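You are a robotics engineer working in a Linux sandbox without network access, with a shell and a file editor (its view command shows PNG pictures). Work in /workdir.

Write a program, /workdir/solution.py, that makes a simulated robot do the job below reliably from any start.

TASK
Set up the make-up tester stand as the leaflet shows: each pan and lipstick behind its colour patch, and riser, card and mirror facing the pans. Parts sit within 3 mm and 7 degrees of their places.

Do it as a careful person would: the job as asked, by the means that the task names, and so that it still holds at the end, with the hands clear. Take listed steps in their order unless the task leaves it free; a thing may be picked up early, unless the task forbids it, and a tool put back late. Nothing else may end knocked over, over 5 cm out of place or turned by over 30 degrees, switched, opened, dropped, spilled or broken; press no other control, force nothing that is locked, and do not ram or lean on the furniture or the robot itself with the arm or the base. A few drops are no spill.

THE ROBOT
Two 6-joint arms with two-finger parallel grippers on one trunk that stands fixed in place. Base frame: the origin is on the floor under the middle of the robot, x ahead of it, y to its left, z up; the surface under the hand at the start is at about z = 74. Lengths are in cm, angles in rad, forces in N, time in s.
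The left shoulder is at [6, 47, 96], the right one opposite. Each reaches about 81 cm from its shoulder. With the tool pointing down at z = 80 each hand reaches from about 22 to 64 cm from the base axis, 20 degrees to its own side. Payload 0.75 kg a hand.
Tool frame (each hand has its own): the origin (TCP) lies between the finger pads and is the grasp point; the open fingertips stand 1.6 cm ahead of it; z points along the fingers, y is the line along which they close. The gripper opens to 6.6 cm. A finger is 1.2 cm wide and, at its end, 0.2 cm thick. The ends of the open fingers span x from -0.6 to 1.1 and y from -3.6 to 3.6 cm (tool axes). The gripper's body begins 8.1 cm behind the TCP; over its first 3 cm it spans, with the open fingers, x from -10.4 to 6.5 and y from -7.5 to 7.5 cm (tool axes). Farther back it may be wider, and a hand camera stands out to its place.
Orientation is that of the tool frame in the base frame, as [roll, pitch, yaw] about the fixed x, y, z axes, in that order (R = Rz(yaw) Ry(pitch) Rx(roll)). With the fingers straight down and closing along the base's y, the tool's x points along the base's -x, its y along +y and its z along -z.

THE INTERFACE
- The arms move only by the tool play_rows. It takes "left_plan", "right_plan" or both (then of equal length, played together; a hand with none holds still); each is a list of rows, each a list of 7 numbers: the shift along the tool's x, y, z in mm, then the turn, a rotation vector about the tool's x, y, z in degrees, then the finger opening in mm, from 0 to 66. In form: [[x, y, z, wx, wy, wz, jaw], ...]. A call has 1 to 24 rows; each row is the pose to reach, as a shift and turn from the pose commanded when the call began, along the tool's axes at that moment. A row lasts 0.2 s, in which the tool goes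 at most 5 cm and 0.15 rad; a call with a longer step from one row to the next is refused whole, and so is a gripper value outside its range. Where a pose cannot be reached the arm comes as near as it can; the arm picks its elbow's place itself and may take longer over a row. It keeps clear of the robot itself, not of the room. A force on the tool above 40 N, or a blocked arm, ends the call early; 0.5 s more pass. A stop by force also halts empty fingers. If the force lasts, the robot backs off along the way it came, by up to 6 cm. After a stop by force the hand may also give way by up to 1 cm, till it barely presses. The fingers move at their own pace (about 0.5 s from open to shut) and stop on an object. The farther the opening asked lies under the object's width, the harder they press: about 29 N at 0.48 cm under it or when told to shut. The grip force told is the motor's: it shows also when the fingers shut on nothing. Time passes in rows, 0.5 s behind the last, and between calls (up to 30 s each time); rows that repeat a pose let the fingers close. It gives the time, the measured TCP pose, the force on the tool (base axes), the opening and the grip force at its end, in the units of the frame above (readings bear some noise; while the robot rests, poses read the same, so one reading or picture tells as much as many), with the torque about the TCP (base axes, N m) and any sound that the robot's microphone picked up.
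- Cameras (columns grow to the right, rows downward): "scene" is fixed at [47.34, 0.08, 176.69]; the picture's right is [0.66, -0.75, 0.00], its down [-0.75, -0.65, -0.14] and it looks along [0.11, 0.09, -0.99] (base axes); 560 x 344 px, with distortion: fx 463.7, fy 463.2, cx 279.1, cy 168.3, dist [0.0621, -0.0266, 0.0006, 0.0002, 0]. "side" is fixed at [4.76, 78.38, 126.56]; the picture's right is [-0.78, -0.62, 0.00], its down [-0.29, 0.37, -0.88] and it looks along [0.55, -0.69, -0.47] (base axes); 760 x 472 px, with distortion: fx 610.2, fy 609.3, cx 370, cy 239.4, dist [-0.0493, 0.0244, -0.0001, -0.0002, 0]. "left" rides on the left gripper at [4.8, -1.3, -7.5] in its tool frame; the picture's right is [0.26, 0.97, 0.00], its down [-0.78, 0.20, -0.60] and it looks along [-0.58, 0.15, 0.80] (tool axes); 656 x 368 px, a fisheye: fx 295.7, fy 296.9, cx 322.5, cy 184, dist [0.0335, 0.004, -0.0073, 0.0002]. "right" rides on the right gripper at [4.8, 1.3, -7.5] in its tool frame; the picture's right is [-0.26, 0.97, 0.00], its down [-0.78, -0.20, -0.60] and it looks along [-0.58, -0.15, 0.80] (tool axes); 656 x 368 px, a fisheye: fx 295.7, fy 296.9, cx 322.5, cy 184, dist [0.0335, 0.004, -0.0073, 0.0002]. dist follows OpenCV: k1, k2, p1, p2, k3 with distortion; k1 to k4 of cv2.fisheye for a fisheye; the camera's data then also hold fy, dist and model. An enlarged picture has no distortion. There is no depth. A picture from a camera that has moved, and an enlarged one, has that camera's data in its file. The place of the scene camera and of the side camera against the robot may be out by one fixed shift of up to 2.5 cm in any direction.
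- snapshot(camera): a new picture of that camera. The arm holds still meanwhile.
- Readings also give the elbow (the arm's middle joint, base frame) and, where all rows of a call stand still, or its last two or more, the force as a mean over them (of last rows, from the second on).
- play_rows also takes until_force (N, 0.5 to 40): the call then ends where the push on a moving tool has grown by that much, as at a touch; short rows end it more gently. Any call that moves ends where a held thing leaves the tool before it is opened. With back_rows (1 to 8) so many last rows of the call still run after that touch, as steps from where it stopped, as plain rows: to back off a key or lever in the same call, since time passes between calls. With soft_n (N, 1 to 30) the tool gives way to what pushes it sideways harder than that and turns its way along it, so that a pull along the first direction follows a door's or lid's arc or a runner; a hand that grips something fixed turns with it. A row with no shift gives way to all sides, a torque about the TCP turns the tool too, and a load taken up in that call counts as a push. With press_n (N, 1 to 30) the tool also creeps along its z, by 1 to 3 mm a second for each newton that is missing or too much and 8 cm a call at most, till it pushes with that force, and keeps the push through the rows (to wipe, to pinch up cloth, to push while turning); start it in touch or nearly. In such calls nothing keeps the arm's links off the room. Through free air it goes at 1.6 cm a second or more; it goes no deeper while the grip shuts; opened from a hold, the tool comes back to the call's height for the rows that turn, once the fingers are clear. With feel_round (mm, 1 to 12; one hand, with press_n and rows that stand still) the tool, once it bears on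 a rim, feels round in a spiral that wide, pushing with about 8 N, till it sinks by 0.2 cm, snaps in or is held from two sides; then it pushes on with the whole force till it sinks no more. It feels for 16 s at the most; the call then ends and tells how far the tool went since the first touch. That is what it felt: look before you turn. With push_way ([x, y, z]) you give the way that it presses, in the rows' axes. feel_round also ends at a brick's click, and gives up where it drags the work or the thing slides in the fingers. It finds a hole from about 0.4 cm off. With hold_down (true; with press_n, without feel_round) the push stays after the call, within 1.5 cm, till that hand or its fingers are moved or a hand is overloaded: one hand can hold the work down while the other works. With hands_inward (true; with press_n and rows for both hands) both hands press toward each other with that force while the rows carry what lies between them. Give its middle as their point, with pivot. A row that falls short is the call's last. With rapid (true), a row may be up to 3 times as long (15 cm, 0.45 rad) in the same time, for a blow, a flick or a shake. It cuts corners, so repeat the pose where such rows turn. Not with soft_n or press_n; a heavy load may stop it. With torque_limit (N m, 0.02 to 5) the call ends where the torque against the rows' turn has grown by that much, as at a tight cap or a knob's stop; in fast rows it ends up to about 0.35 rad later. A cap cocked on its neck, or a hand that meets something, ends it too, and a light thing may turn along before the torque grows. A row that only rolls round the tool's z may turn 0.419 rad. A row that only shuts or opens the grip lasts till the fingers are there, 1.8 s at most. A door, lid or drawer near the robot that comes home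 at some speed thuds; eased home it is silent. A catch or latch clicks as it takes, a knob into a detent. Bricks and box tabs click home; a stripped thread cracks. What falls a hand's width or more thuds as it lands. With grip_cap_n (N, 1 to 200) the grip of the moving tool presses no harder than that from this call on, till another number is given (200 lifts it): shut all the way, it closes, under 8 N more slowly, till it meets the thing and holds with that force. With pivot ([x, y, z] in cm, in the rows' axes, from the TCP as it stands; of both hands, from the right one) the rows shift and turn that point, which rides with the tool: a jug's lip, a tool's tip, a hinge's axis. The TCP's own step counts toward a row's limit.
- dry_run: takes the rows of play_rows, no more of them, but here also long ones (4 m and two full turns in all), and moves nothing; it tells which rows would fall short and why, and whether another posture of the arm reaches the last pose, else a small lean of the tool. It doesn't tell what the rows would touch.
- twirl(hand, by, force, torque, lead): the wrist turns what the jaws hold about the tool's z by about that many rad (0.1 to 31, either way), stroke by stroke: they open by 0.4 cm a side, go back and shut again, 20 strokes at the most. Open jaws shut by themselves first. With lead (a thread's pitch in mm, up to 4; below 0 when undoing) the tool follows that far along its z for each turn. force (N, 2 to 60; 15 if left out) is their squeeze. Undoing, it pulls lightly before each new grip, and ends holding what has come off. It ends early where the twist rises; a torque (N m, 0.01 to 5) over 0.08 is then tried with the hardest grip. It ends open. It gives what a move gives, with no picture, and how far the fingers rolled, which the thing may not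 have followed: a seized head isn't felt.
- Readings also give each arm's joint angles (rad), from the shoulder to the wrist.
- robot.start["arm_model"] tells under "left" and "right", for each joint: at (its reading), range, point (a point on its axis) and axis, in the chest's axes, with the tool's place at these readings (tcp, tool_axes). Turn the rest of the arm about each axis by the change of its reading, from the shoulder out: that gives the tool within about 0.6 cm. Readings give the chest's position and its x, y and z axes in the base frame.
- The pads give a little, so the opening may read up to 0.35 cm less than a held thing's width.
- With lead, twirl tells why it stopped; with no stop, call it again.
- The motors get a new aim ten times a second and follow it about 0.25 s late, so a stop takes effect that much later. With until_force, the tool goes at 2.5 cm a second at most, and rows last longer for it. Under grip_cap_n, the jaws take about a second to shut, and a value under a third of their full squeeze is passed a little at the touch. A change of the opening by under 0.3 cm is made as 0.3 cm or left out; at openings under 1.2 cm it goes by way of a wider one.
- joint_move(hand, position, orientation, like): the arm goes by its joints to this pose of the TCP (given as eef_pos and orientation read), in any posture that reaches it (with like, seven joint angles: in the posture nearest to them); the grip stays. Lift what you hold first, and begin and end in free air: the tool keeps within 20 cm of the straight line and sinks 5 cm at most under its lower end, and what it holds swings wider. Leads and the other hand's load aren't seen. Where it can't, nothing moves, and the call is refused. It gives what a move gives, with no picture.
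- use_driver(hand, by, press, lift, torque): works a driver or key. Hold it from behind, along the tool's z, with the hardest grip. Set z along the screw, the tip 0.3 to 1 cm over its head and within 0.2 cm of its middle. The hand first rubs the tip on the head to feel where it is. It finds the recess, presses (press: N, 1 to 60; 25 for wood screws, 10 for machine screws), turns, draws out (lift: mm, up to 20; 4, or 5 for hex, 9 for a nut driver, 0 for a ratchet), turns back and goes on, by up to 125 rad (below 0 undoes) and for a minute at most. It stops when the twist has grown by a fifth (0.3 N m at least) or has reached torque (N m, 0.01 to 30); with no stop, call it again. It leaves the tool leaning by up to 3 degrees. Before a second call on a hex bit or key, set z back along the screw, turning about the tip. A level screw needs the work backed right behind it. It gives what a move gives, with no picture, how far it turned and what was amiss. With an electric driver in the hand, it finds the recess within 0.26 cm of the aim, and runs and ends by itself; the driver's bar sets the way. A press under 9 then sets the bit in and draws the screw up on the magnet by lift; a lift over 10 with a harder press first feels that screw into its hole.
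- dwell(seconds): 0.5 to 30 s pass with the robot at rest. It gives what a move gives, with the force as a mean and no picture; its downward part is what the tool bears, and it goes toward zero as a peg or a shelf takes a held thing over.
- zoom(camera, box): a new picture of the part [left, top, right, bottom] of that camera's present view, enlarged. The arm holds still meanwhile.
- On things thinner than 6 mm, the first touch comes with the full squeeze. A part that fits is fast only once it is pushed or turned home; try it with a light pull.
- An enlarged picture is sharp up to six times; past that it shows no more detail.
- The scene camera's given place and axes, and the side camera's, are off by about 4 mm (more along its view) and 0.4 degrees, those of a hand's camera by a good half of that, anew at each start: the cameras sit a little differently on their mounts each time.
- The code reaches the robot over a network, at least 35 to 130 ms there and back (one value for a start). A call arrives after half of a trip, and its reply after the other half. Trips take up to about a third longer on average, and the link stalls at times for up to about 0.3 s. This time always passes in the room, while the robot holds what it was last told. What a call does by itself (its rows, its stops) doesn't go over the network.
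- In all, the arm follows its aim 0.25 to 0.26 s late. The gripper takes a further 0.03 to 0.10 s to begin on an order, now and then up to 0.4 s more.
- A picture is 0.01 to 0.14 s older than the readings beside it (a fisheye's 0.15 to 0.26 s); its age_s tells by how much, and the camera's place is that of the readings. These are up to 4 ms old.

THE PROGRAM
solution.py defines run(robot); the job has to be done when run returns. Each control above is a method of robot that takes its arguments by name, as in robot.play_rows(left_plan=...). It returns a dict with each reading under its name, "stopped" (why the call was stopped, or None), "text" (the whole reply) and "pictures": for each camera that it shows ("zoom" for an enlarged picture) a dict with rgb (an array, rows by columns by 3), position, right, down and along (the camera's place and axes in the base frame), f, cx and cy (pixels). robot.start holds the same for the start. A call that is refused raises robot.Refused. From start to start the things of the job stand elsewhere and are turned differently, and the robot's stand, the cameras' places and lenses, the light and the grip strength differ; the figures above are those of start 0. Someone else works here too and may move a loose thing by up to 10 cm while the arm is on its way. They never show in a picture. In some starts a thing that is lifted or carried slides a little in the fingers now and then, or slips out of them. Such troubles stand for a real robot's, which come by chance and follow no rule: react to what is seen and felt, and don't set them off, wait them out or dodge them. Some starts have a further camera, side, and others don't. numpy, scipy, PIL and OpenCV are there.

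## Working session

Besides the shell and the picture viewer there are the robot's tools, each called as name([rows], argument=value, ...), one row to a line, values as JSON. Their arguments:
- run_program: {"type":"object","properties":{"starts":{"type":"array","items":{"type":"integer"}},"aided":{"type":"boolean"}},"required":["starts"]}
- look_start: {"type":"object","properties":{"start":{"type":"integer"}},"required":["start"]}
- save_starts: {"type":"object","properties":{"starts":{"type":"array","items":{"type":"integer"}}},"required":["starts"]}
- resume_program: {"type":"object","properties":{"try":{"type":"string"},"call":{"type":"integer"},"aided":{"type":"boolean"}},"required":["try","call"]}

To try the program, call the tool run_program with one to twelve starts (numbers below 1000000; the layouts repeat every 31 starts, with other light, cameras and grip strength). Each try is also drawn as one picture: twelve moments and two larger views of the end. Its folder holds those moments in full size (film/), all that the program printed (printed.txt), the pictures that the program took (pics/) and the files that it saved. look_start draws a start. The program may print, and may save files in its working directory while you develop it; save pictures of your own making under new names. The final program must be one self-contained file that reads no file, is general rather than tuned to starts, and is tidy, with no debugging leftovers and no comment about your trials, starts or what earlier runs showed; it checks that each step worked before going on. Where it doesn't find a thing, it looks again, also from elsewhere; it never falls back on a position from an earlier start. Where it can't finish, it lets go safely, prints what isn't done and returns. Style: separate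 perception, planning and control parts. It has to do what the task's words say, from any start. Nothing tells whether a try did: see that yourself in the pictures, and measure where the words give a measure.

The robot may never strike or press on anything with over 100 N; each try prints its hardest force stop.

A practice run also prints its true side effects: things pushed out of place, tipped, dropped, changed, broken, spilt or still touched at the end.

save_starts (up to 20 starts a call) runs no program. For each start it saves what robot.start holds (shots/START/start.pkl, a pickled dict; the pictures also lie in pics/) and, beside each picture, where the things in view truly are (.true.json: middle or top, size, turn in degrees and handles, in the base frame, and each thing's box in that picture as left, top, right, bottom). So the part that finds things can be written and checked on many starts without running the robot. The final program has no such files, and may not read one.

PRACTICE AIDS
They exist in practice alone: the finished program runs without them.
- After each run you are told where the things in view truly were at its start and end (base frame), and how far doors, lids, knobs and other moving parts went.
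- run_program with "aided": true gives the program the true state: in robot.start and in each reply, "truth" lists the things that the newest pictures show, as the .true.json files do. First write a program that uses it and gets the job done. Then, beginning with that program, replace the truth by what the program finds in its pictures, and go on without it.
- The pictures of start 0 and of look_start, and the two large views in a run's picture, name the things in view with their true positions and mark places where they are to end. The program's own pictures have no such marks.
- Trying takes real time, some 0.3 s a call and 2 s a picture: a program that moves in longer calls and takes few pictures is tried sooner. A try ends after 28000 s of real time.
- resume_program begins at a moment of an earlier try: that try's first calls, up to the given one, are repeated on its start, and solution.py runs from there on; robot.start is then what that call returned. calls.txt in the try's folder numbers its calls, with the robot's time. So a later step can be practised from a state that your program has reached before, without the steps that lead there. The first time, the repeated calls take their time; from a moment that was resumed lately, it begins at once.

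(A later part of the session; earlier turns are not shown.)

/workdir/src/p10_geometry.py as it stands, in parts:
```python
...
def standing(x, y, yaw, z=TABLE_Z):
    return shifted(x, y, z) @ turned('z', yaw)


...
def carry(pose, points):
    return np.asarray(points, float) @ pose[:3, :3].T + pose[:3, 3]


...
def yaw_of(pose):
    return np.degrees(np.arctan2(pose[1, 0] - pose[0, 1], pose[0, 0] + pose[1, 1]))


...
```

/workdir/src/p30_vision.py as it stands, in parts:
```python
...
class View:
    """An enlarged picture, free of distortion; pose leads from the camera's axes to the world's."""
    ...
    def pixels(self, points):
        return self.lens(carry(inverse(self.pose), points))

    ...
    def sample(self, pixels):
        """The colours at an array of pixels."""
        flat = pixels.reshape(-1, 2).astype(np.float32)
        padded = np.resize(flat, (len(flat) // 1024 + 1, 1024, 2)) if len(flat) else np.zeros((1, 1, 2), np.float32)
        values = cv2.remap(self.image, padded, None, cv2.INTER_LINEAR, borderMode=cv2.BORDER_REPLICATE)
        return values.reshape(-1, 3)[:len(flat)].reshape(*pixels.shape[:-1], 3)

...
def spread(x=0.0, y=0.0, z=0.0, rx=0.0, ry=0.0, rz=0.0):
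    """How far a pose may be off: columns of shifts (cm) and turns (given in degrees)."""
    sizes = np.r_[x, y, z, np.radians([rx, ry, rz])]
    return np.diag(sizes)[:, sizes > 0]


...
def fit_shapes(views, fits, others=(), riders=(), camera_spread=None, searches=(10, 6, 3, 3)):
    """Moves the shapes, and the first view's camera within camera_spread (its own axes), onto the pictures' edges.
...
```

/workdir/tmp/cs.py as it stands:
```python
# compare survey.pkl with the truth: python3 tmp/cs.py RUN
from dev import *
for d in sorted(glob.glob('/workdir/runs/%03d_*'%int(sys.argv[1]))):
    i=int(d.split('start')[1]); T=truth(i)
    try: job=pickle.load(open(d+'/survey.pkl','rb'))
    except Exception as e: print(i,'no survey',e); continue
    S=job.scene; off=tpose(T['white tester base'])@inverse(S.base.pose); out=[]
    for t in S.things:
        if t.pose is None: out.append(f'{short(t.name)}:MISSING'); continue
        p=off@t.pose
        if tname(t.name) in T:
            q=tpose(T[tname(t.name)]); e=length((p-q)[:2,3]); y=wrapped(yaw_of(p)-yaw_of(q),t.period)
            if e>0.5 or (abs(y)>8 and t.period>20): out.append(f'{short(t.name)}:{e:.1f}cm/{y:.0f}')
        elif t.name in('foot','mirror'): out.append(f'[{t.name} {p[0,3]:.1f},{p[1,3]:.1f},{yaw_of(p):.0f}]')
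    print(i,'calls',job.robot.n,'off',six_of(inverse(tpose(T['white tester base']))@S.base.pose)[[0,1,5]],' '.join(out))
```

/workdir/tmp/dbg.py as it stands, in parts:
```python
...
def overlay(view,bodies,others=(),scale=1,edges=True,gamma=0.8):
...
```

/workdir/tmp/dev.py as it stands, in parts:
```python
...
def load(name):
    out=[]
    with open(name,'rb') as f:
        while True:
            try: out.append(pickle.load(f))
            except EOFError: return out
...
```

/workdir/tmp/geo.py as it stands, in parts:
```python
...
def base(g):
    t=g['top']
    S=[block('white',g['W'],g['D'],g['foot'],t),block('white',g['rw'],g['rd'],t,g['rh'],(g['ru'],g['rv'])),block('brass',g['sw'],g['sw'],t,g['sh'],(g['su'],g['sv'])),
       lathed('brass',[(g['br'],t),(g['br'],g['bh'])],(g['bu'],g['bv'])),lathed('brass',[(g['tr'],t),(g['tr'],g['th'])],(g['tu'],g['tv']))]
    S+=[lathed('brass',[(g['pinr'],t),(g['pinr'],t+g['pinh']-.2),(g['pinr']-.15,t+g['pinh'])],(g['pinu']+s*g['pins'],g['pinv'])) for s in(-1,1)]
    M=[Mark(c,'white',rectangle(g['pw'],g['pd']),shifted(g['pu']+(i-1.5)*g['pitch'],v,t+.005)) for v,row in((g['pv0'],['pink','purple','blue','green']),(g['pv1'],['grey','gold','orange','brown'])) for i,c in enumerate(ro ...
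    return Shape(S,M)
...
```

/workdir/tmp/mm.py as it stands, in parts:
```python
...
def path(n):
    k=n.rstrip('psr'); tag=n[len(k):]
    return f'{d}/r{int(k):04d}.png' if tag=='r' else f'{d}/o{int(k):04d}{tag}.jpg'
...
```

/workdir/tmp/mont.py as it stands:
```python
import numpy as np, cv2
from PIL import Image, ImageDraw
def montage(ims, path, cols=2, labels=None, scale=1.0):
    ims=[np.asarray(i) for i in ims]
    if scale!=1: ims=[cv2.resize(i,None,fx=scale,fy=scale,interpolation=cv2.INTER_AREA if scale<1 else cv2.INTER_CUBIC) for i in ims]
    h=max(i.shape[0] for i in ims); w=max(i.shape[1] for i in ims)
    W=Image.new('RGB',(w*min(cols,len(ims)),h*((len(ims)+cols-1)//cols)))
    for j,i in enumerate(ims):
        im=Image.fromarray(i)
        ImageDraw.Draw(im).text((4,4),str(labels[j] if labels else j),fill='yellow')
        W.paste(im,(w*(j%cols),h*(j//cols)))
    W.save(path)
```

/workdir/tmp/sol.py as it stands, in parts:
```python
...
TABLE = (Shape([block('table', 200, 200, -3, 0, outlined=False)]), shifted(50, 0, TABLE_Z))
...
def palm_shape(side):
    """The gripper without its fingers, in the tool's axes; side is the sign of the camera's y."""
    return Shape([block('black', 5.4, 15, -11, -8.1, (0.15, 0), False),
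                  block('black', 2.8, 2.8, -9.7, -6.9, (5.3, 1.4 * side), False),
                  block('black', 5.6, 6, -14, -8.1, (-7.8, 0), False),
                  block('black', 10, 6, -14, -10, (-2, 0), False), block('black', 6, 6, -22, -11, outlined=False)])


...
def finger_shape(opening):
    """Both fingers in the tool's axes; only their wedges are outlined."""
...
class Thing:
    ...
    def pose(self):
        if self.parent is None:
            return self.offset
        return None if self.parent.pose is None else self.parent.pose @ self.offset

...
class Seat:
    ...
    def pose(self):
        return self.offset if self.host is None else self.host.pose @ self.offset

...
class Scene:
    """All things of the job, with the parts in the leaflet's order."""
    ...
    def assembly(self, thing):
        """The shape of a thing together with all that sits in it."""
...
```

run_program(starts=[0,3,16,22,25,30])

```text
start 0: the program ran to its end; ended at 63 s after 19 calls; force stops 0; side effects: none; picture: runs/016_start0/film.png
truly, at the start (base frame, cm): white tester base middle [54.0, 14.5, 76.1], turned -94.0 degrees; black lipstick riser middle [39.1, 9.6, 75.4], turned -94.0 degrees; blue eyeshadow pan middle [39.6, 33.1, 74.7], turned -70.0 degrees; grey eyeshadow pan middle [40.9, 28.2, 74.7], turned -74.0 degrees; brown eyeshadow pan middle [48.6, 30.8, 74.7], turned -81.0 degrees; pink eyeshadow pan middle [42.0, 39.2, 74.7], turned -69.0 degrees; orange eyeshadow pan middle [55.6, 31.0, 74.7], turned 11.0 degrees; green eyeshadow pan middle [55.1, 38.6, 74.7], turned 54.0 degrees; gold eyeshadow pan middle [61.3, 30.4, 74.7], turned 174.0 degrees; purple eyeshadow pan middle [65.0, 41.6, 74.7], turned -102.0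 degrees; orange tester lipstick middle [38.9, -7.3, 77.7], turned -117.0 degrees; purple tester lipstick middle [39.6, -1.2, 77.7], turned -62.0 degrees; red tester lipstick middle [42.9, -7.1, 77.7], turned -68.0 degrees; pink tester lipstick middle [47.6, -10.5, 77.7], turned -108.0 degrees; big blusher brush middle [54.4, -10.2, 80.9], turned -72.0 degrees; slim eyeshadow brush middle [55.8, -14.5, 80.7], turned -72.0 degrees
truly, at the end (base frame, cm): white tester base middle [54.0, 14.5, 76.1], turned -94.0 degrees; black lipstick riser middle [39.1, 9.6, 75.4], turned -94.0 degrees; blue eyeshadow pan middle [39.6, 33.1, 74.7], turned -70.0 degrees; grey eyeshadow pan middle [40.9, 28.2, 74.7], turned -74.0 degrees; brown eyeshadow pan middle [48.6, 30.8, 74.7], turned -81.0 degrees; pink eyeshadow pan middle [42.0, 39.2, 74.7], turned -69.0 degrees; orange eyeshadow pan middle [55.6, 31.0, 74.7], turned 11.0 degrees; green eyeshadow pan middle [55.1, 38.6, 74.7], turned 54.0 degrees; gold eyeshadow pan middle [61.3, 30.4, 74.7], turned 174.0 degrees; purple eyeshadow pan middle [65.0, 41.6, 74.7], turned -102.0 degrees; orange tester lipstick middle [38.9, -7.3, 77.7], turned -117.0 degrees; purple tester lipstick middle [39.6, -1.2, 77.7], turned -62.0 degrees; red tester lipstick middle [42.9, -7.1, 77.7], turned -68.0 degrees; pink tester lipstick middle [47.6, -10.5, 77.7], turned -108.0 degrees; big blusher brush middle [54.4, -10.2, 80.9], turned -72.0 degrees; slim eyeshadow brush middle [55.8, -14.5, 80.7], turned -72.0 degrees
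  look 9 l 0.14cm 0.3d base:1.0/1.0/574 0.3s
  found 9 greenP(54.3,38.5,53) purpleP(64.1,41.4,-13) brownP(47.5,30.5,97) orangeP(54.7,30.9,11) goldP(60.4,30.3,-7) greyP(40.1,28.7,15) riser(38.1,9.4,-94) purpleL(38.5,-1.5,25) orangeL(37.8,-7.6,63) redL(41.9,-7.5,24) 10.9s
  look 13 r 0.08cm 0.2d base:1.0/0.9/713 1.2s
  found 13 blueP(38.7,33.1,21) pinkP(41.0,39.3,24) 2.6s
  look 16 l 0.52cm 0.6d base:0.8/1.0/397 0.4s
  found 16  1.2s
  look 19 r 0.09cm 0.4d base:0.7/1.0/334 0.7s
  found 19 holder(55.2,-15.7,-72) foot(67.1,-12.1,-137) roseL(46.7,-10.7,-18) 1.9s
missing [] [('base', 0.0), ('riser', np.float32(0.0)), ('mirror', np.float32(0.42))]

start 3: the program ran to its end; ended at 67 s after 21 calls; force stops 0; side effects: none; picture: runs/016_start3/film.png
truly, at the start (base frame, cm): white tester base middle [53.6, 15.1, 76.1], turned -90.0 degrees; black lipstick riser middle [39.8, 11.7, 75.4], turned 104.0 degrees; blue eyeshadow pan middle [40.0, 31.4, 74.7], turned -53.0 degrees; grey eyeshadow pan middle [55.6, 44.3, 74.7], turned -87.0 degrees; brown eyeshadow pan middle [48.4, 31.3, 74.7], turned -134.0 degrees; pink eyeshadow pan middle [42.7, 37.9, 74.7], turned -63.0 degrees; orange eyeshadow pan middle [55.3, 31.9, 74.7], turned -111.0 degrees; green eyeshadow pan middle [49.4, 40.7, 74.7], turned 121.0 degrees; gold eyeshadow pan middle [61.3, 32.6, 74.7], turned -79.0 degrees; purple eyeshadow pan middle [62.1, 39.3, 74.7], turned -81.0 degrees; orange tester lipstick middle [40.9, -1.1, 77.7], turned -61.0 degrees; purple tester lipstick middle [43.1, -6.2, 77.7], turned -108.0 degrees; red tester lipstick middle [52.5, -0.7, 77.7], turned -96.0 degrees; pink tester lipstick middle [44.9, -2.0, 77.7], turned -89.0 degrees; big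 blusher brush middle [54.1, -8.3, 80.9], turned -83.0 degrees; slim eyeshadow brush middle [54.7, -12.7, 80.7], turned -83.0 degrees
truly, at the end (base frame, cm): white tester base middle [53.6, 15.1, 76.1], turned -90.0 degrees; black lipstick riser middle [39.8, 11.7, 75.4], turned 104.0 degrees; blue eyeshadow pan middle [40.0, 31.4, 74.7], turned -53.0 degrees; grey eyeshadow pan middle [55.6, 44.3, 74.7], turned -87.0 degrees; brown eyeshadow pan middle [48.4, 31.3, 74.7], turned -134.0 degrees; pink eyeshadow pan middle [42.7, 37.9, 74.7], turned -63.0 degrees; orange eyeshadow pan middle [55.3, 31.9, 74.7], turned -111.0 degrees; green eyeshadow pan middle [49.4, 40.7, 74.7], turned 121.0 degrees; gold eyeshadow pan middle [61.3, 32.6, 74.7], turned -79.0 degrees; purple eyeshadow pan middle [62.1, 39.3, 74.7], turned -81.0 degrees; orange tester lipstick middle [40.9, -1.1, 77.7], turned -61.0 degrees; purple tester lipstick middle [43.1, -6.2, 77.7], turned -108.0 degrees; red tester lipstick middle [52.5, -0.7, 77.7], turned -96.0 degrees; pink tester lipstick middle [44.9, -2.0, 77.7], turned -89.0 degrees; big blusher brush middle [54.1, -8.3, 80.9], turned -83.0 degrees; slim eyeshadow brush middle [54.7, -12.7, 80.7], turned -83.0 degrees
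  look 9 l 0.01cm 0.0d base:1.0/1.0/569 0.4s
  found 9 greenP(50.4,42.4,31) purpleP(63.0,41.1,9) brownP(49.6,32.9,46) orangeP(56.4,33.7,70) goldP(62.3,34.5,12) riser(41.0,13.4,-77) orangeL(42.0,0.5,29) roseL(46.1,-0.4,3) redL(53.8,1.0,85) 8.4s
  look 13 r 0.02cm 0.1d base:0.9/1.0/712 0.3s
  found 13 blueP(41.0,33.2,38) pinkP(43.6,39.7,28) greyP(56.6,46.2,5) 1.8s
  look 16 l 0.44cm 0.1d base:0.9/1.0/549 0.4s
  found 16  0.7s
  look 19 r 0.51cm 0.5d base:0.9/0.9/278 riser:0.4/0.9/194 0.5s
  found 19 holder(56.1,-12.1,-83) purpleL(44.3,-4.5,-16) 2.0s
  look 21 r 0.17cm 0.2d base:0.8/0.9/310 0.5s
  found 21 foot(65.7,-14.9,55) 0.4s
missing [] [('base', 0.0), ('riser', np.float32(0.0)), ('mirror', np.float32(0.64))]

start 16: the program ran to its end; ended at 72 s after 23 calls; force stops 0; side effects: none; picture: runs/016_start16/film.png
truly, at the start (base frame, cm): white tester base middle [56.2, 11.5, 76.1], turned -88.0 degrees; black lipstick riser middle [41.4, 8.6, 75.4], turned 107.0 degrees; blue eyeshadow pan middle [47.4, 27.4, 74.7], turned -90.0 degrees; grey eyeshadow pan middle [53.4, 44.4, 74.7], turned -69.0 degrees; brown eyeshadow pan middle [53.3, 27.3, 74.7], turned -88.0 degrees; pink eyeshadow pan middle [40.9, 28.3, 74.7], turned -116.0 degrees; orange eyeshadow pan middle [52.5, 33.8, 74.7], turned -92.0 degrees; green eyeshadow pan middle [47.0, 33.6, 74.7], turned -80.0 degrees; gold eyeshadow pan middle [59.2, 32.3, 74.7], turned 123.0 degrees; purple eyeshadow pan middle [62.7, 37.6, 74.7], turned -62.0 degrees; orange tester lipstick middle [43.2, -4.8, 77.7], turned -84.0 degrees; purple tester lipstick middle [42.9, -16.7, 77.7], turned -74.0 degrees; red tester lipstick middle [52.1, -6.5, 77.7], turned -87.0 degrees; pink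 tester lipstick middle [49.1, -14.5, 77.7], turned -84.0 degrees; big blusher brush middle [57.0, -10.2, 80.9], turned -86.0 degrees; slim eyeshadow brush middle [57.3, -14.7, 80.7], turned -86.0 degrees
truly, at the end (base frame, cm): white tester base middle [56.2, 11.5, 76.1], turned -88.0 degrees; black lipstick riser middle [41.4, 8.6, 75.4], turned 107.0 degrees; blue eyeshadow pan middle [47.4, 27.4, 74.7], turned -90.0 degrees; grey eyeshadow pan middle [53.4, 44.4, 74.7], turned -69.0 degrees; brown eyeshadow pan middle [53.3, 27.3, 74.7], turned -88.0 degrees; pink eyeshadow pan middle [40.9, 28.3, 74.7], turned -116.0 degrees; orange eyeshadow pan middle [52.5, 33.8, 74.7], turned -92.0 degrees; green eyeshadow pan middle [47.0, 33.6, 74.7], turned -80.0 degrees; gold eyeshadow pan middle [59.2, 32.3, 74.7], turned 123.0 degrees; purple eyeshadow pan middle [62.7, 37.6, 74.7], turned -62.0 degrees; orange tester lipstick middle [43.2, -4.8, 77.7], turned -84.0 degrees; purple tester lipstick middle [42.9, -16.7, 77.7], turned -74.0 degrees; red tester lipstick middle [52.1, -6.5, 77.7], turned -87.0 degrees; pink tester lipstick middle [49.1, -14.5, 77.7], turned -84.0 degrees; big blusher brush middle [57.0, -10.2, 80.9], turned -86.0 degrees; slim eyeshadow brush middle [57.3, -14.7, 80.7], turned -86.0 degrees
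  look 8 l 0.12cm 0.3d base:1.0/1.0/590 0.5s
  found 8 blueP(48.9,27.4,90) purpleP(64.0,37.7,27) brownP(54.6,27.6,92) orangeP(53.8,34.0,88) goldP(60.5,32.4,33) riser(42.8,8.9,106) orangeL(44.4,-4.7,6) roseL(50.3,-14.6,95) redL(53.4,-6.4,95) 10.0s
  look 12 r 0.06cm 0.1d base:1.0/0.9/661 0.3s
  found 12 greenP(48.3,34.0,11) pinkP(42.1,28.7,-28) greyP(43.3,59.8,49) 1.5s
  look 15 l 0.40cm 0.5d base:0.8/1.0/355 greyP:0.1/1.0/112 0.3s
  found 15  0.8s
  look 18 r 0.22cm 0.2d base:0.5/0.9/389 0.5s
  found 18 holder(58.7,-15.6,-86) purpleL(44.1,-16.6,17) 1.6s
  look 20 r 0.09cm 0.2d base:0.8/0.9/439 0.8s
  found 20  0.3s
  look 23 l 0.39cm 0.3d base:0.6/1.0/571 mirror:0.3/0.8/290 0.5s
  found 23 foot(70.2,-17.5,-129) 0.6s
missing [] [('base', 0.0), ('riser', np.float32(1.37)), ('mirror', np.float32(0.64))]

start 22: the program ran to its end; ended at 67 s after 21 calls; force stops 0; side effects: none; picture: runs/016_start22/film.png
truly, at the start (base frame, cm): white tester base middle [57.0, 13.8, 76.1], turned -90.0 degrees; black lipstick riser middle [41.4, 10.3, 75.4], turned -79.0 degrees; blue eyeshadow pan middle [42.4, 30.9, 74.7], turned -94.0 degrees; grey eyeshadow pan middle [41.6, 41.2, 74.7], turned -103.0 degrees; brown eyeshadow pan middle [42.5, 25.7, 74.7], turned -43.0 degrees; pink eyeshadow pan middle [48.8, 29.8, 74.7], turned -84.0 degrees; orange eyeshadow pan middle [57.4, 29.3, 74.7], turned -99.0 degrees; green eyeshadow pan middle [57.3, 38.9, 74.7], turned -66.0 degrees; gold eyeshadow pan middle [62.0, 30.0, 74.7], turned -92.0 degrees; purple eyeshadow pan middle [67.0, 42.1, 74.7], turned -64.0 degrees; orange tester lipstick middle [40.9, -7.4, 77.7], turned 6.0 degrees; purple tester lipstick middle [50.9, -16.5, 77.7], turned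 7.0 degrees; red tester lipstick middle [45.9, -7.6, 77.7], turned -95.0 degrees; pink tester lipstick middle [41.6, -3.2, 77.7], turned -76.0 degrees; big blusher brush middle [58.6, -9.0, 80.9], turned -103.0 degrees; slim eyeshadow brush middle [57.6, -13.4, 80.7], turned -103.0 degrees
truly, at the end (base frame, cm): white tester base middle [57.0, 13.8, 76.1], turned -90.0 degrees; black lipstick riser middle [41.4, 10.3, 75.4], turned -79.0 degrees; blue eyeshadow pan middle [42.4, 30.9, 74.7], turned -94.0 degrees; grey eyeshadow pan middle [41.6, 41.2, 74.7], turned -103.0 degrees; brown eyeshadow pan middle [42.5, 25.7, 74.7], turned -43.0 degrees; pink eyeshadow pan middle [48.8, 29.8, 74.7], turned -84.0 degrees; orange eyeshadow pan middle [57.4, 29.3, 74.7], turned -99.0 degrees; green eyeshadow pan middle [57.3, 38.9, 74.7], turned -66.0 degrees; gold eyeshadow pan middle [62.0, 30.0, 74.7], turned -92.0 degrees; purple eyeshadow pan middle [67.0, 42.1, 74.7], turned -64.0 degrees; orange tester lipstick middle [40.9, -7.4, 77.7], turned 6.0 degrees; purple tester lipstick middle [50.9, -16.5, 77.7], turned 7.0 degrees; red tester lipstick middle [45.9, -7.6, 77.7], turned -95.0 degrees; pink tester lipstick middle [41.6, -3.2, 77.7], turned -76.0 degrees; big blusher brush middle [58.6, -9.0, 80.9], turned -103.0 degrees; slim eyeshadow brush middle [57.6, -13.4, 80.7], turned -103.0 degrees
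  look 9 l 0.07cm 0.2d base:1.0/1.0/560 0.3s
  found 9 greenP(56.2,40.8,24) purpleP(65.7,43.9,26) pinkP(47.7,31.7,96) brownP(41.7,27.6,48) orangeP(56.3,31.2,-9) goldP(60.9,31.9,-1) greyP(39.1,18.4,12) roseL(40.6,-1.5,13) redL(44.9,-6.0,-3) 9.7s
  look 13 r 0.04cm 0.1d base:0.9/0.9/618 greyP:0.3/0.8/93 0.4s
  found 13 blueP(41.3,32.9,-5) riser(68.5,61.3,-177) 3.7s
  look 16 l 0.31cm 0.2d base:0.9/1.0/450 greyP:0.3/0.7/112 riser:0.4/0.6/88 1.5s
  found 16  2.7s
  look 19 r 0.10cm 0.4d base:0.6/0.9/219 greyP:0.4/0.7/112 0.4s
  found 19 holder(56.5,-12.6,-102) purpleL(50.1,-14.7,9) orangeL(39.9,-5.5,96) 2.0s
  look 21 r 0.18cm 0.1d base:0.8/0.9/428 mirror:0.4/0.6/275 0.7s
  found 21 foot(68.4,-16.0,-62) 0.5s
missing [] [('base', 0.0), ('riser', np.float32(0.53)), ('mirror', np.float32(0.24))]

start 25: the program ran to its end; ended at 105 s after 35 calls; force stops 0; side effects: none; picture: runs/016_start25/film.png
truly, at the start (base frame, cm): white tester base middle [49.5, 12.2, 76.1], turned 92.0 degrees; black lipstick riser middle [36.9, 9.1, 75.4], turned -90.0 degrees; blue eyeshadow pan middle [36.4, 26.3, 74.7], turned -84.0 degrees; grey eyeshadow pan middle [34.8, 35.8, 74.7], turned 114.0 degrees; brown eyeshadow pan middle [44.3, 30.5, 74.7], turned -63.0 degrees; pink eyeshadow pan middle [54.6, 43.6, 74.7], turned -108.0 degrees; orange eyeshadow pan middle [50.1, 32.7, 74.7], turned 43.0 degrees; green eyeshadow pan middle [44.5, 42.0, 74.7], turned -73.0 degrees; gold eyeshadow pan middle [57.0, 31.1, 74.7], turned -104.0 degrees; purple eyeshadow pan middle [63.7, 39.2, 74.7], turned -74.0 degrees; orange tester lipstick middle [37.5, -6.1, 77.7], turned -87.0 degrees; purple tester lipstick middle [47.6, -4.5, 77.7], turned -89.0 degrees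; red tester lipstick middle [43.5, -4.4, 77.7], turned -81.0 degrees; pink tester lipstick middle [38.0, -14.1, 77.7], turned -56.0 degrees; big blusher brush middle [51.5, -9.4, 80.9], turned -91.0 degrees; slim eyeshadow brush middle [51.4, -13.9, 80.7], turned -91.0 degrees
truly, at the end (base frame, cm): white tester base middle [49.5, 12.2, 76.1], turned 92.0 degrees; black lipstick riser middle [36.9, 9.1, 75.4], turned -90.0 degrees; blue eyeshadow pan middle [36.4, 26.3, 74.7], turned -84.0 degrees; grey eyeshadow pan middle [34.8, 35.8, 74.7], turned 114.0 degrees; brown eyeshadow pan middle [44.3, 30.5, 74.7], turned -63.0 degrees; pink eyeshadow pan middle [54.6, 43.6, 74.7], turned -108.0 degrees; orange eyeshadow pan middle [50.1, 32.7, 74.7], turned 43.0 degrees; green eyeshadow pan middle [44.5, 42.0, 74.7], turned -73.0 degrees; gold eyeshadow pan middle [57.0, 31.1, 74.7], turned -104.0 degrees; purple eyeshadow pan middle [63.7, 39.2, 74.7], turned -74.0 degrees; orange tester lipstick middle [37.5, -6.1, 77.7], turned -87.0 degrees; purple tester lipstick middle [47.6, -4.5, 77.7], turned -89.0 degrees; red tester lipstick middle [43.5, -4.4, 77.7], turned -81.0 degrees; pink tester lipstick middle [38.0, -14.1, 77.7], turned -56.0 degrees; big blusher brush middle [51.5, -9.4, 80.9], turned -91.0 degrees; slim eyeshadow brush middle [51.4, -13.9, 80.7], turned -91.0 degrees
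  look 9 l 0.07cm 0.1d base:0.8/1.0/586 0.3s
  found 9 blueP(34.8,25.6,6) purpleP(61.9,38.7,106) brownP(42.5,29.8,27) orangeP(48.3,32.1,43) goldP(55.2,30.5,76) riser(35.2,7.1,90) orangeL(35.9,-6.9,92) roseL(36.5,-15.0,32) redL(41.9,-5.2,99) 10.1s
  look 13 r 0.03cm 0.0d base:0.8/1.0/680 1.3s
  found 13 greenP(42.7,41.6,18) greyP(32.9,35.2,28) purpleL(46.0,-5.2,91) 5.0s
  look 16 l 0.57cm 0.4d base:0.7/1.0/547 0.4s
  found 16 pinkP(52.8,43.2,72) 1.3s
  look 19 r 0.35cm 0.6d base:0.7/1.0/350 0.6s
  found 19 holder(49.8,-15.8,-91) 1.5s
  look 21 r 0.09cm 0.3d base:0.7/1.0/442 0.5s
  found 21  0.5s
  look 24 l 0.10cm 0.2d base:0.6/0.9/689 slim brush:0.2/0.6/47 1.0s
  found 24  0.7s
  look 26 l 0.20cm 0.1d base:0.8/1.0/265 0.4s
  found 26  0.3s
  look 29 r 0.05cm 0.2d base:0.6/1.0/537 orangeP:0.0/0.1/30 0.6s
  found 29  0.4s
  look 32 l 0.16cm 0.2d base:0.9/0.8/273 0.2s
  found 32  0.3s
  look 35 r 0.22cm 0.4d base:0.9/1.0/505 0.4s
  found 35 foot(57.1,-18.8,83) 0.5s
missing [] [('base', 0.0), ('riser', np.float32(1.25)), ('mirror', np.float32(1.41))]

start 30: the program ran to its end; ended at 145 s after 48 calls; force stops 0; side effects: none; picture: runs/016_start30/film.png
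truly, at the start (base frame, cm): white tester base middle [54.3, 11.0, 76.1], turned -89.0 degrees; black lipstick riser middle [39.9, 9.0, 75.4], turned 92.0 degrees; blue eyeshadow pan middle [39.1, 32.1, 74.7], turned -101.0 degrees; grey eyeshadow pan middle [43.2, 40.1, 74.7], turned -96.0 degrees; brown eyeshadow pan middle [49.4, 32.4, 74.7], turned -116.0 degrees; pink eyeshadow pan middle [58.0, 43.9, 74.7], turned -89.0 degrees; orange eyeshadow pan middle [44.7, 27.0, 74.7], turned -84.0 degrees; green eyeshadow pan middle [53.3, 42.2, 74.7], turned -98.0 degrees; gold eyeshadow pan middle [58.1, 28.9, 74.7], turned -166.0 degrees; purple eyeshadow pan middle [58.8, 35.1, 74.7], turned -93.0 degrees; orange tester lipstick middle [41.4, -7.0, 77.7], turned -87.0 degrees; purple tester lipstick middle [38.7, -11.4, 77.7], turned -85.0 degrees; red tester lipstick middle [47.5, -4.7, 77.7], turned -110.0 degrees; pink tester lipstick middle [48.8, -12.6, 77.7], turned -73.0 degrees; big blusher brush middle [56.6, -6.6, 80.9], turned -96.0 degrees; slim eyeshadow brush middle [56.2, -11.1, 80.7], turned -96.0 degrees
truly, at the end (base frame, cm): white tester base middle [54.3, 11.0, 76.1], turned -89.0 degrees; black lipstick riser middle [39.9, 9.0, 75.4], turned 92.0 degrees; blue eyeshadow pan middle [39.1, 32.1, 74.7], turned -101.0 degrees; grey eyeshadow pan middle [43.2, 40.1, 74.7], turned -96.0 degrees; brown eyeshadow pan middle [49.4, 32.4, 74.7], turned -116.0 degrees; pink eyeshadow pan middle [58.0, 43.9, 74.7], turned -89.0 degrees; orange eyeshadow pan middle [44.7, 27.0, 74.7], turned -84.0 degrees; green eyeshadow pan middle [53.3, 42.2, 74.7], turned -98.0 degrees; gold eyeshadow pan middle [58.1, 28.9, 74.7], turned -166.0 degrees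; purple eyeshadow pan middle [58.8, 35.1, 74.7], turned -93.0 degrees; orange tester lipstick middle [41.4, -7.0, 77.7], turned -87.0 degrees; purple tester lipstick middle [38.7, -11.4, 77.7], turned -85.0 degrees; red tester lipstick middle [47.5, -4.7, 77.7], turned -110.0 degrees; pink tester lipstick middle [48.8, -12.6, 77.7], turned -73.0 degrees; big blusher brush middle [56.6, -6.6, 80.9], turned -96.0 degrees; slim eyeshadow brush middle [56.2, -11.1, 80.7], turned -96.0 degrees
  look 8 l 0.13cm 0.3d base:0.9/1.0/676 0.5s
  found 8 purpleP(60.7,36.1,-3) brownP(58.0,-4.5,-6) goldP(60.0,30.0,15) riser(41.9,10.1,92) orangeL(43.3,-6.1,92) roseL(50.7,-11.7,17) redL(49.4,-3.7,72) 10.3s
  look 12 r 0.04cm 0.1d base:0.9/0.9/714 brownP:0.4/0.7/92 1.1s
  found 12 blueP(40.9,33.5,-11) orangeP(46.6,28.3,6) greyP(45.1,41.4,-8) 4.0s
  look 15 l 0.38cm 0.3d base:0.6/1.0/371 0.5s
  found 15 greenP(55.2,43.4,-10) pinkP(59.9,45.1,90) 1.7s
  look 18 r 0.35cm 0.3d base:0.7/0.9/400 brownP:0.3/0.9/112 0.4s
  found 18 purpleL(40.7,-10.3,4) 1.9s
  look 20 r 0.09cm 0.3d base:0.7/0.9/435 brownP:0.3/0.9/112 0.4s
  found 20  1.5s
  look 23 l 0.39cm 0.4d base:0.5/1.0/599 brownP:0.4/1.0/96 greyP:0.3/1.0/61 0.7s
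  found 23 foot(70.5,-15.4,-88) 2.0s
  look 25 l 0.00cm 0.0d base:0.2/0.7/261 greyP:0.4/1.0/96 0.4s
  found 25  0.3s
  look 28 r 0.00cm 0.0d base:0.4/0.9/689 brownP:0.3/1.0/112 0.5s
  found 28  0.8s
  look 31 l 0.14cm 0.4d base:0.9/1.0/361 orangeP:0.4/0.8/112 0.2s
  found 31  0.2s
  look 34 r 0.15cm 0.3d base:0.8/1.0/492 brownP:0.3/0.5/112 0.4s
  found 34  0.6s
  look 36 r 0.09cm 0.1d base:0.5/0.9/117 brownP:0.3/0.9/112 0.4s
  found 36  0.8s
  look 39 l 0.03cm 0.0d base:0.6/1.0/199 0.2s
  found 39  0.2s
  look 42 r 0.13cm 0.2d base:0.7/0.9/586 0.4s
  found 42  0.6s
  look 45 l 0.19cm 0.3d base:0.5/0.9/589 brownP:0.1/0.5/42 0.4s
  found 45  0.6s
  look 48 r 0.17cm 0.2d base:0.6/0.8/214 brownP:0.3/0.8/112 0.2s
  found 48  0.7s
missing ['holder'] [('base', 0.0), ('riser', np.float32(1.51)), ('mirror', 0.0)]
```

```bash
cd /workdir; python3 tmp/cs.py 16
```

```text
0 calls 19 off [ 0.23 -0.96 -0.01] [foot 68.2,-11.9,-136] [mirror 57.8,-20.0,-71]
16 calls 23 off [-0.12  1.34  0.  ] [foot 68.8,-17.6,-129] greyP:19.0cm/28 [mirror 57.4,-20.5,-85]
22 calls 21 off [-1.85 -1.11  0.01] [foot 69.2,-18.0,-63] greyP:24.5cm/24 riser:56.8cm/-99 [mirror 56.1,-19.1,-103]
25 calls 35 off [-0.58  1.68  0.  ] [foot 58.7,-18.1,83] [mirror 51.2,-19.8,-90]
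3 calls 21 off [-1.74  1.09  0.  ] [foot 64.7,-16.6,55] riser:0.1cm/180 [mirror 55.3,-18.7,-83]
30 calls 48 off [-1.06  1.89 -0.  ] holder:MISSING [foot 69.0,-16.3,-87] brownP:38.5cm/22 greyP:0.6cm/4 mirror:MISSING big brush:MISSING slim brush:MISSING
```

```bash
cd /workdir; python3 - <<'E'
import sys; sys.path.insert(0,'/workdir/tmp')
from dbg import *
L=[(30,'o0025.jpg'),(30,'o0028.jpg'),(30,'o0020s.jpg'),(0,'o0019s.jpg'),(25,'o0021s.jpg'),(16,'o0018s.jpg')]
ims=[np.asarray(Image.open(f'runs/016_start{s}/{n}').convert('RGB')) for s,n in L]
montage(ims,'/workdir/tmp/m.png',cols=3,labels=[f'{s}:{n}' for s,n in L],scale=0.9)
E
```

```text
(no output)
```

View /workdir/tmp/m.png

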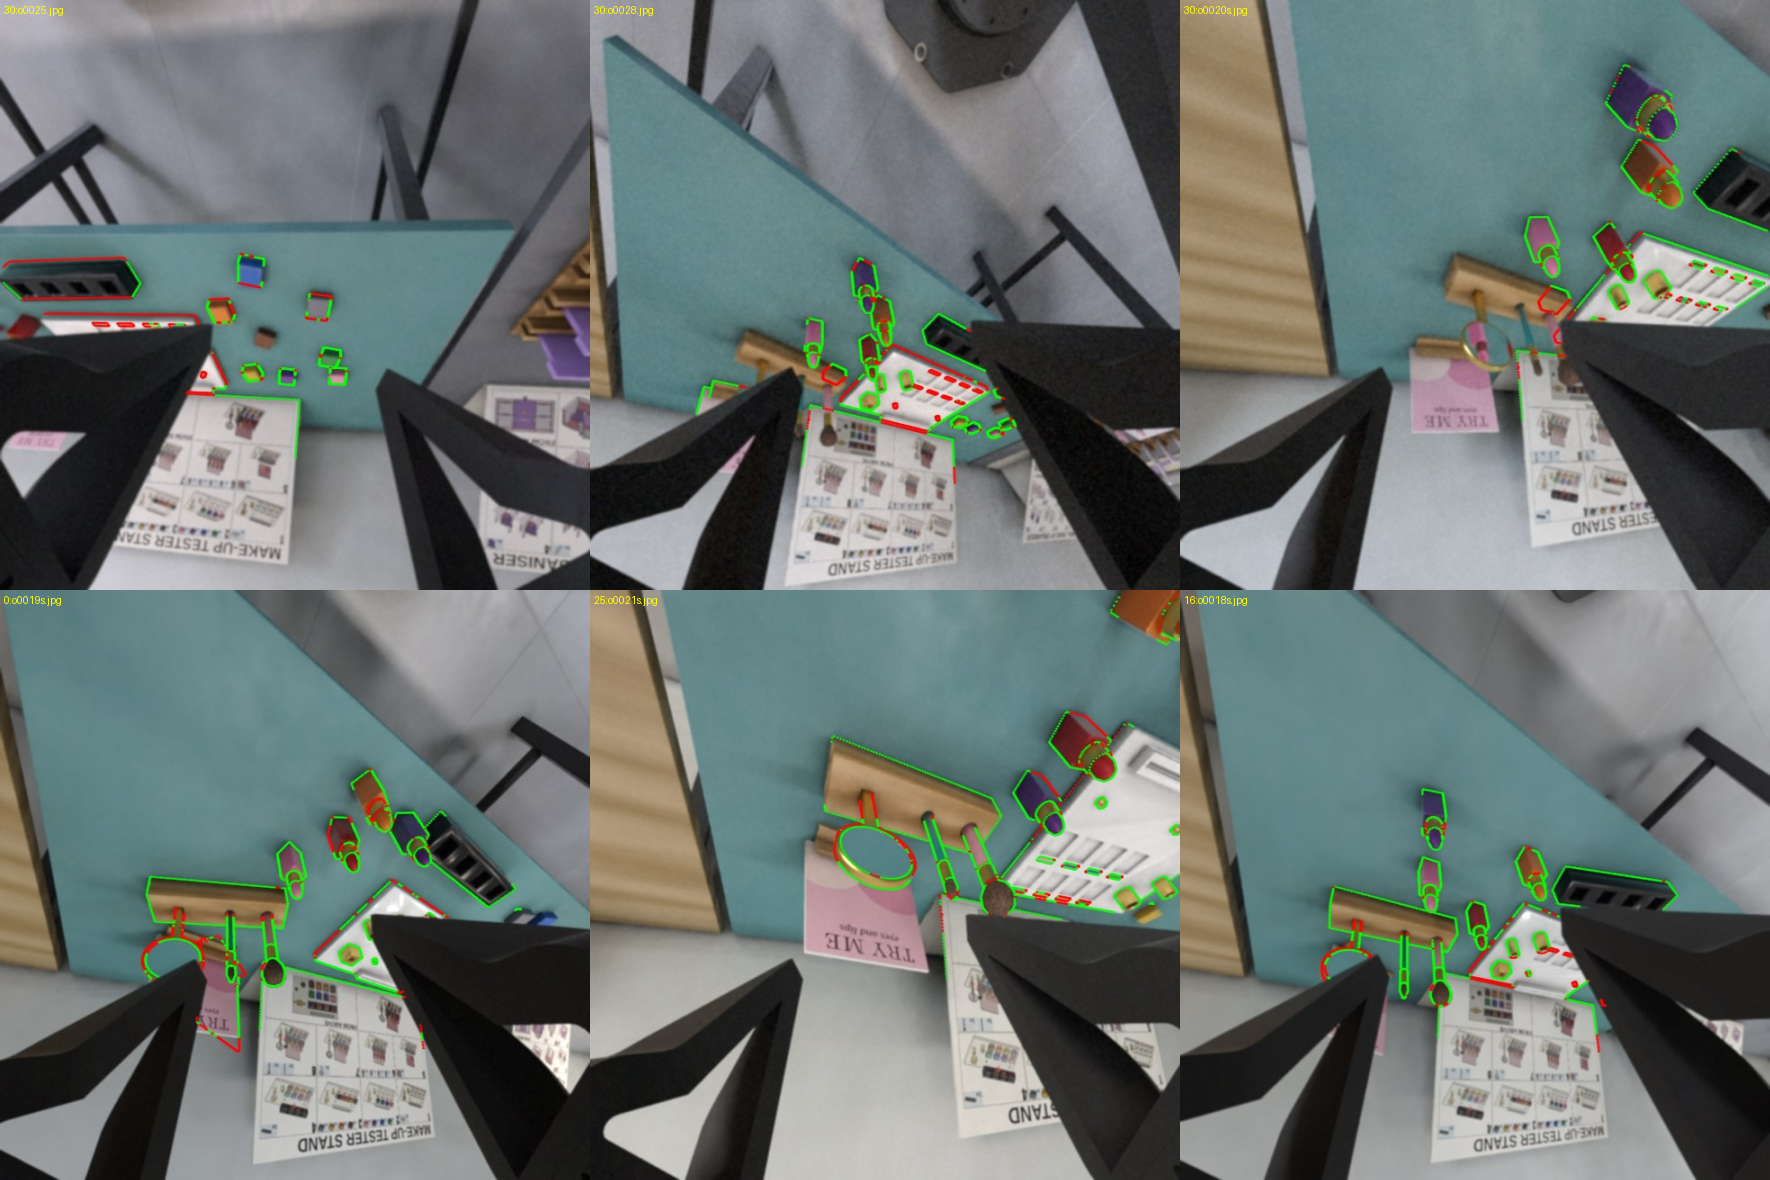

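```bash
cd /workdir; cat > tmp/off.py <<'E'
from dev import *
def views(d):
    "yield (n, View with final pose, riders world bodies, look record)"
    cams=dict(load(d+'/cams.pkl'))
    for r in load(d+'/looks.pkl'):
        if 'cam' not in r: continue
        p=dict(cams[r['n']]); p['rgb']=np.asarray(Image.open(f"{d}/r{r['n']:04d}.png"))
        v=sol.View(p); v.pose=r['cam']; v.n=r['n']
        side=-1 if r['arm']=='left' else 1
        yield r,v,[(palm_shape(side),r['riders'][1]),(finger_shape(round(r['width'],1)),r['riders'][2])]
def getview(run,st,n):
    for r,v,b in views(f'/workdir/runs/{run:03d}_start{st}'):
        if r['n']==n: return r,v,b
def crop(v,point,half,size=400,bodies=(),others=()):
    u=v.pixels(np.array(point,float)[None])[0]; s=size/(2*half)
    im=overlay(v,bodies,others,scale=s) if len(bodies) else cv2.resize(np.uint8(255*np.clip(v.image/1.25,0,1)**0.8),None,fx=s,fy=s,interpolation=cv2.INTER_CUBIC)
    im=np.pad(im,((size,size),(size,size),(0,0))); x,y=np.clip((u*s+size-size/2).astype(int),0,im.shape[0]-size)
    return im[y:y+size,x:x+size]
E
python3 - <<'E'
import sys; sys.path.insert(0,'/workdir/tmp')
from off import *
ims=[]
S=Scene()
for st,n in ((30,20),(25,21),(16,15),(30,23)):
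    r,v,b=getview(16,st,n); bp=r['fits']['base'][0]
    pt=carry(bp,(10,-6,1)) if r['arm']=='right' else carry(bp,(-10,-7,1))
    if st==25: pt=carry(bp,(-10,6,1))
    ims.append((crop(v,pt,50),crop(v,pt,50,bodies=[(S.base.shape,bp)],others=[TABLE,*b])))
third=[]
for st,n,p in ((30,20,(70.5,-15.4,80)),(25,21,(57.1,-18.8,80)),(22,21,(68.4,-16,80)),(3,21,(65.7,-14.9,80))):
    r,v,b=getview(16,st,n); third.append(crop(v,p,90))
montage([a for a,b in ims]+[b for a,b in ims]+third,'/workdir/tmp/m.png',cols=4,scale=1)
E
```

```text
(no output)
```

View /workdir/tmp/m.png

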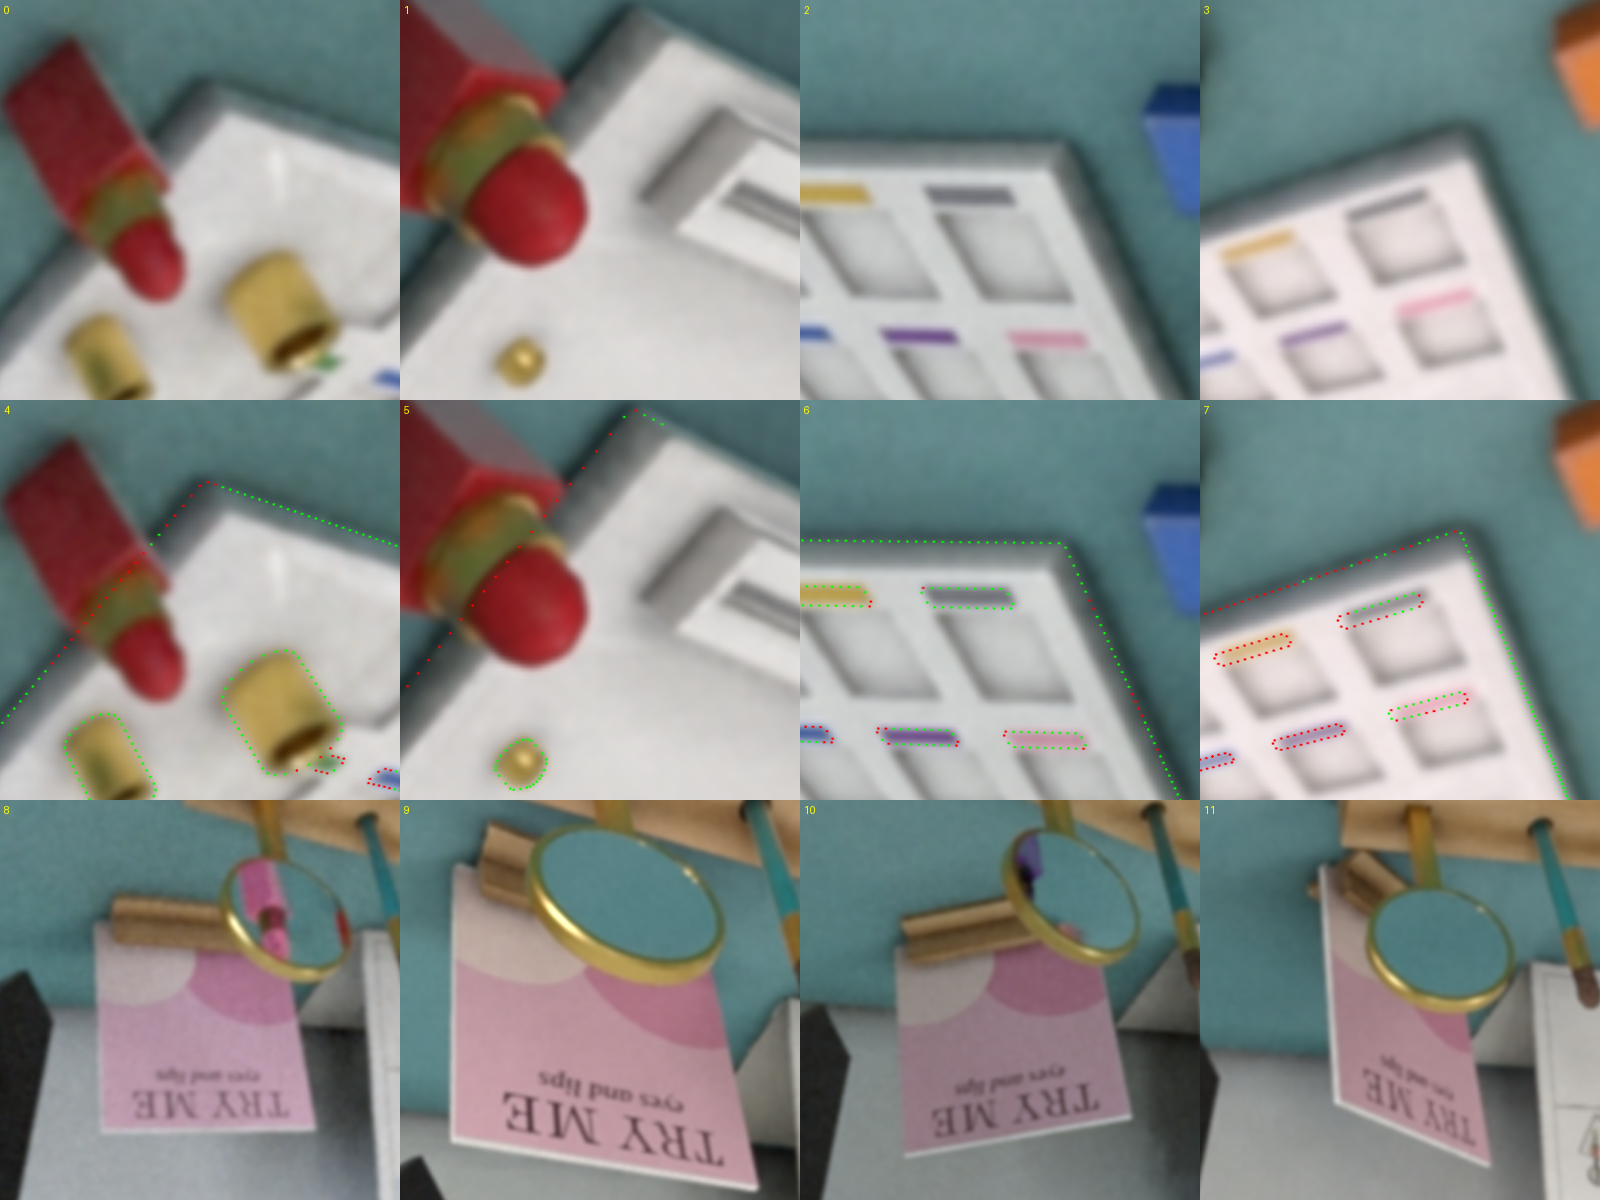

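```bash
cd /workdir; python3 - <<'E'
import sys; sys.path.insert(0,'/workdir/tmp')
from off import *
S=Scene(); foot=S.things[3]; sh=S.assembly(foot)
ims=[]
for st,n,p in ((30,20,(70.5,-15.4,-88)),(25,21,(57.1,-18.8,-97)),(22,21,(68.4,-16,-62))):
    r,v,b=getview(16,st,n)
    f=Fit(sh,standing(*p),spread(1.5,1.5,rz=10)); fit_shapes([v],[f],[TABLE,*b],searches=(12,7,4,3,3))
    print(st,f.pose[:2,3],yaw_of(f.pose),f.share,f.fill)
    g=np.mgrid[14.5:-1:-0.03,-7:7:0.03]; P=np.stack([g[1],np.full(g[0].shape,-0.15),g[0]+0.6],-1)
    im=v.sample(v.pixels(carry(f.pose,P)))
    for name,(x,z) in dict(face=(0,8),dark=(-3,3.5),pale=(4,3)).items(): print(name,im[int((14.5-z)/.03),int((x+7)/.03)])
    im=np.uint8(255*np.clip(im/0.9,0,1)**0.8).copy()
    for k in range(-6,7,2): cv2.line(im,(int((k+7)/.03),0),(int((k+7)/.03),600),(0,0,255),1)
    for k in range(0,15,2): cv2.line(im,(0,int((14.5-k)/.03)),(600,int((14.5-k)/.03)),(0,0,255),1)
    ims.append(im)
    r,v,b=getview(16,st,n); bp=r['fits']['base'][0]
    print('side',v.sample(v.pixels(carry(bp,[(x,-8.2,1.2) for x in (5,8,11)]+[(12,y,1.2) for y in (-6,-3)]))).round(2).tolist())
montage(ims,'/workdir/tmp/m.png',cols=3,scale=1)
E
```

```text
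30 [ 70.84 -15.47] -85.22040936618471 0.6382978723404256 0.9184586842854817
face [0.84 0.65 0.76]
dark [0.74 0.47 0.6 ]
pale [0.77 0.7  0.7 ]
side [[0.5400000214576721, 0.5799999833106995, 0.5899999737739563], [0.5400000214576721, 0.5799999833106995, 0.5899999737739563], [0.5600000023841858, 0.6000000238418579, 0.5899999737739563], [0.4099999964237213, 0.3400000035762787, 0.17000000178813934], [0.5199999809265137, 0.5400000214576721, 0.5400000214576721]]
25 [ 56.92 -18.88] -96.86717649470427 0.5560344827586207 0.6322360356648763
face [0.85 0.63 0.68]
dark [0.81 0.63 0.38]
pale [0.79 0.68 0.64]
side [[0.9599999785423279, 0.9599999785423279, 0.9399999976158142], [0.9300000071525574, 0.9300000071525574, 0.9200000166893005], [0.9399999976158142, 0.949999988079071, 0.9300000071525574], [0.6399999856948853, 0.5099999904632568, 0.25999999046325684], [0.7900000214576721, 0.6399999856948853, 0.30000001192092896]]
22 [ 68.42 -16.04] -62.01018957376323 0.7478991596638656 0.8680203119913737
face [0.64 0.5  0.56]
dark [0.56 0.36 0.43]
pale [0.61 0.56 0.54]
side [[0.5699999928474426, 0.6399999856948853, 0.6299999952316284], [0.5099999904632568, 0.5699999928474426, 0.5799999833106995], [0.5199999809265137, 0.5899999737739563, 0.6000000238418579], [0.47999998927116394, 0.5199999809265137, 0.5099999904632568], [0.5099999904632568, 0.5600000023841858, 0.5600000023841858]]
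```

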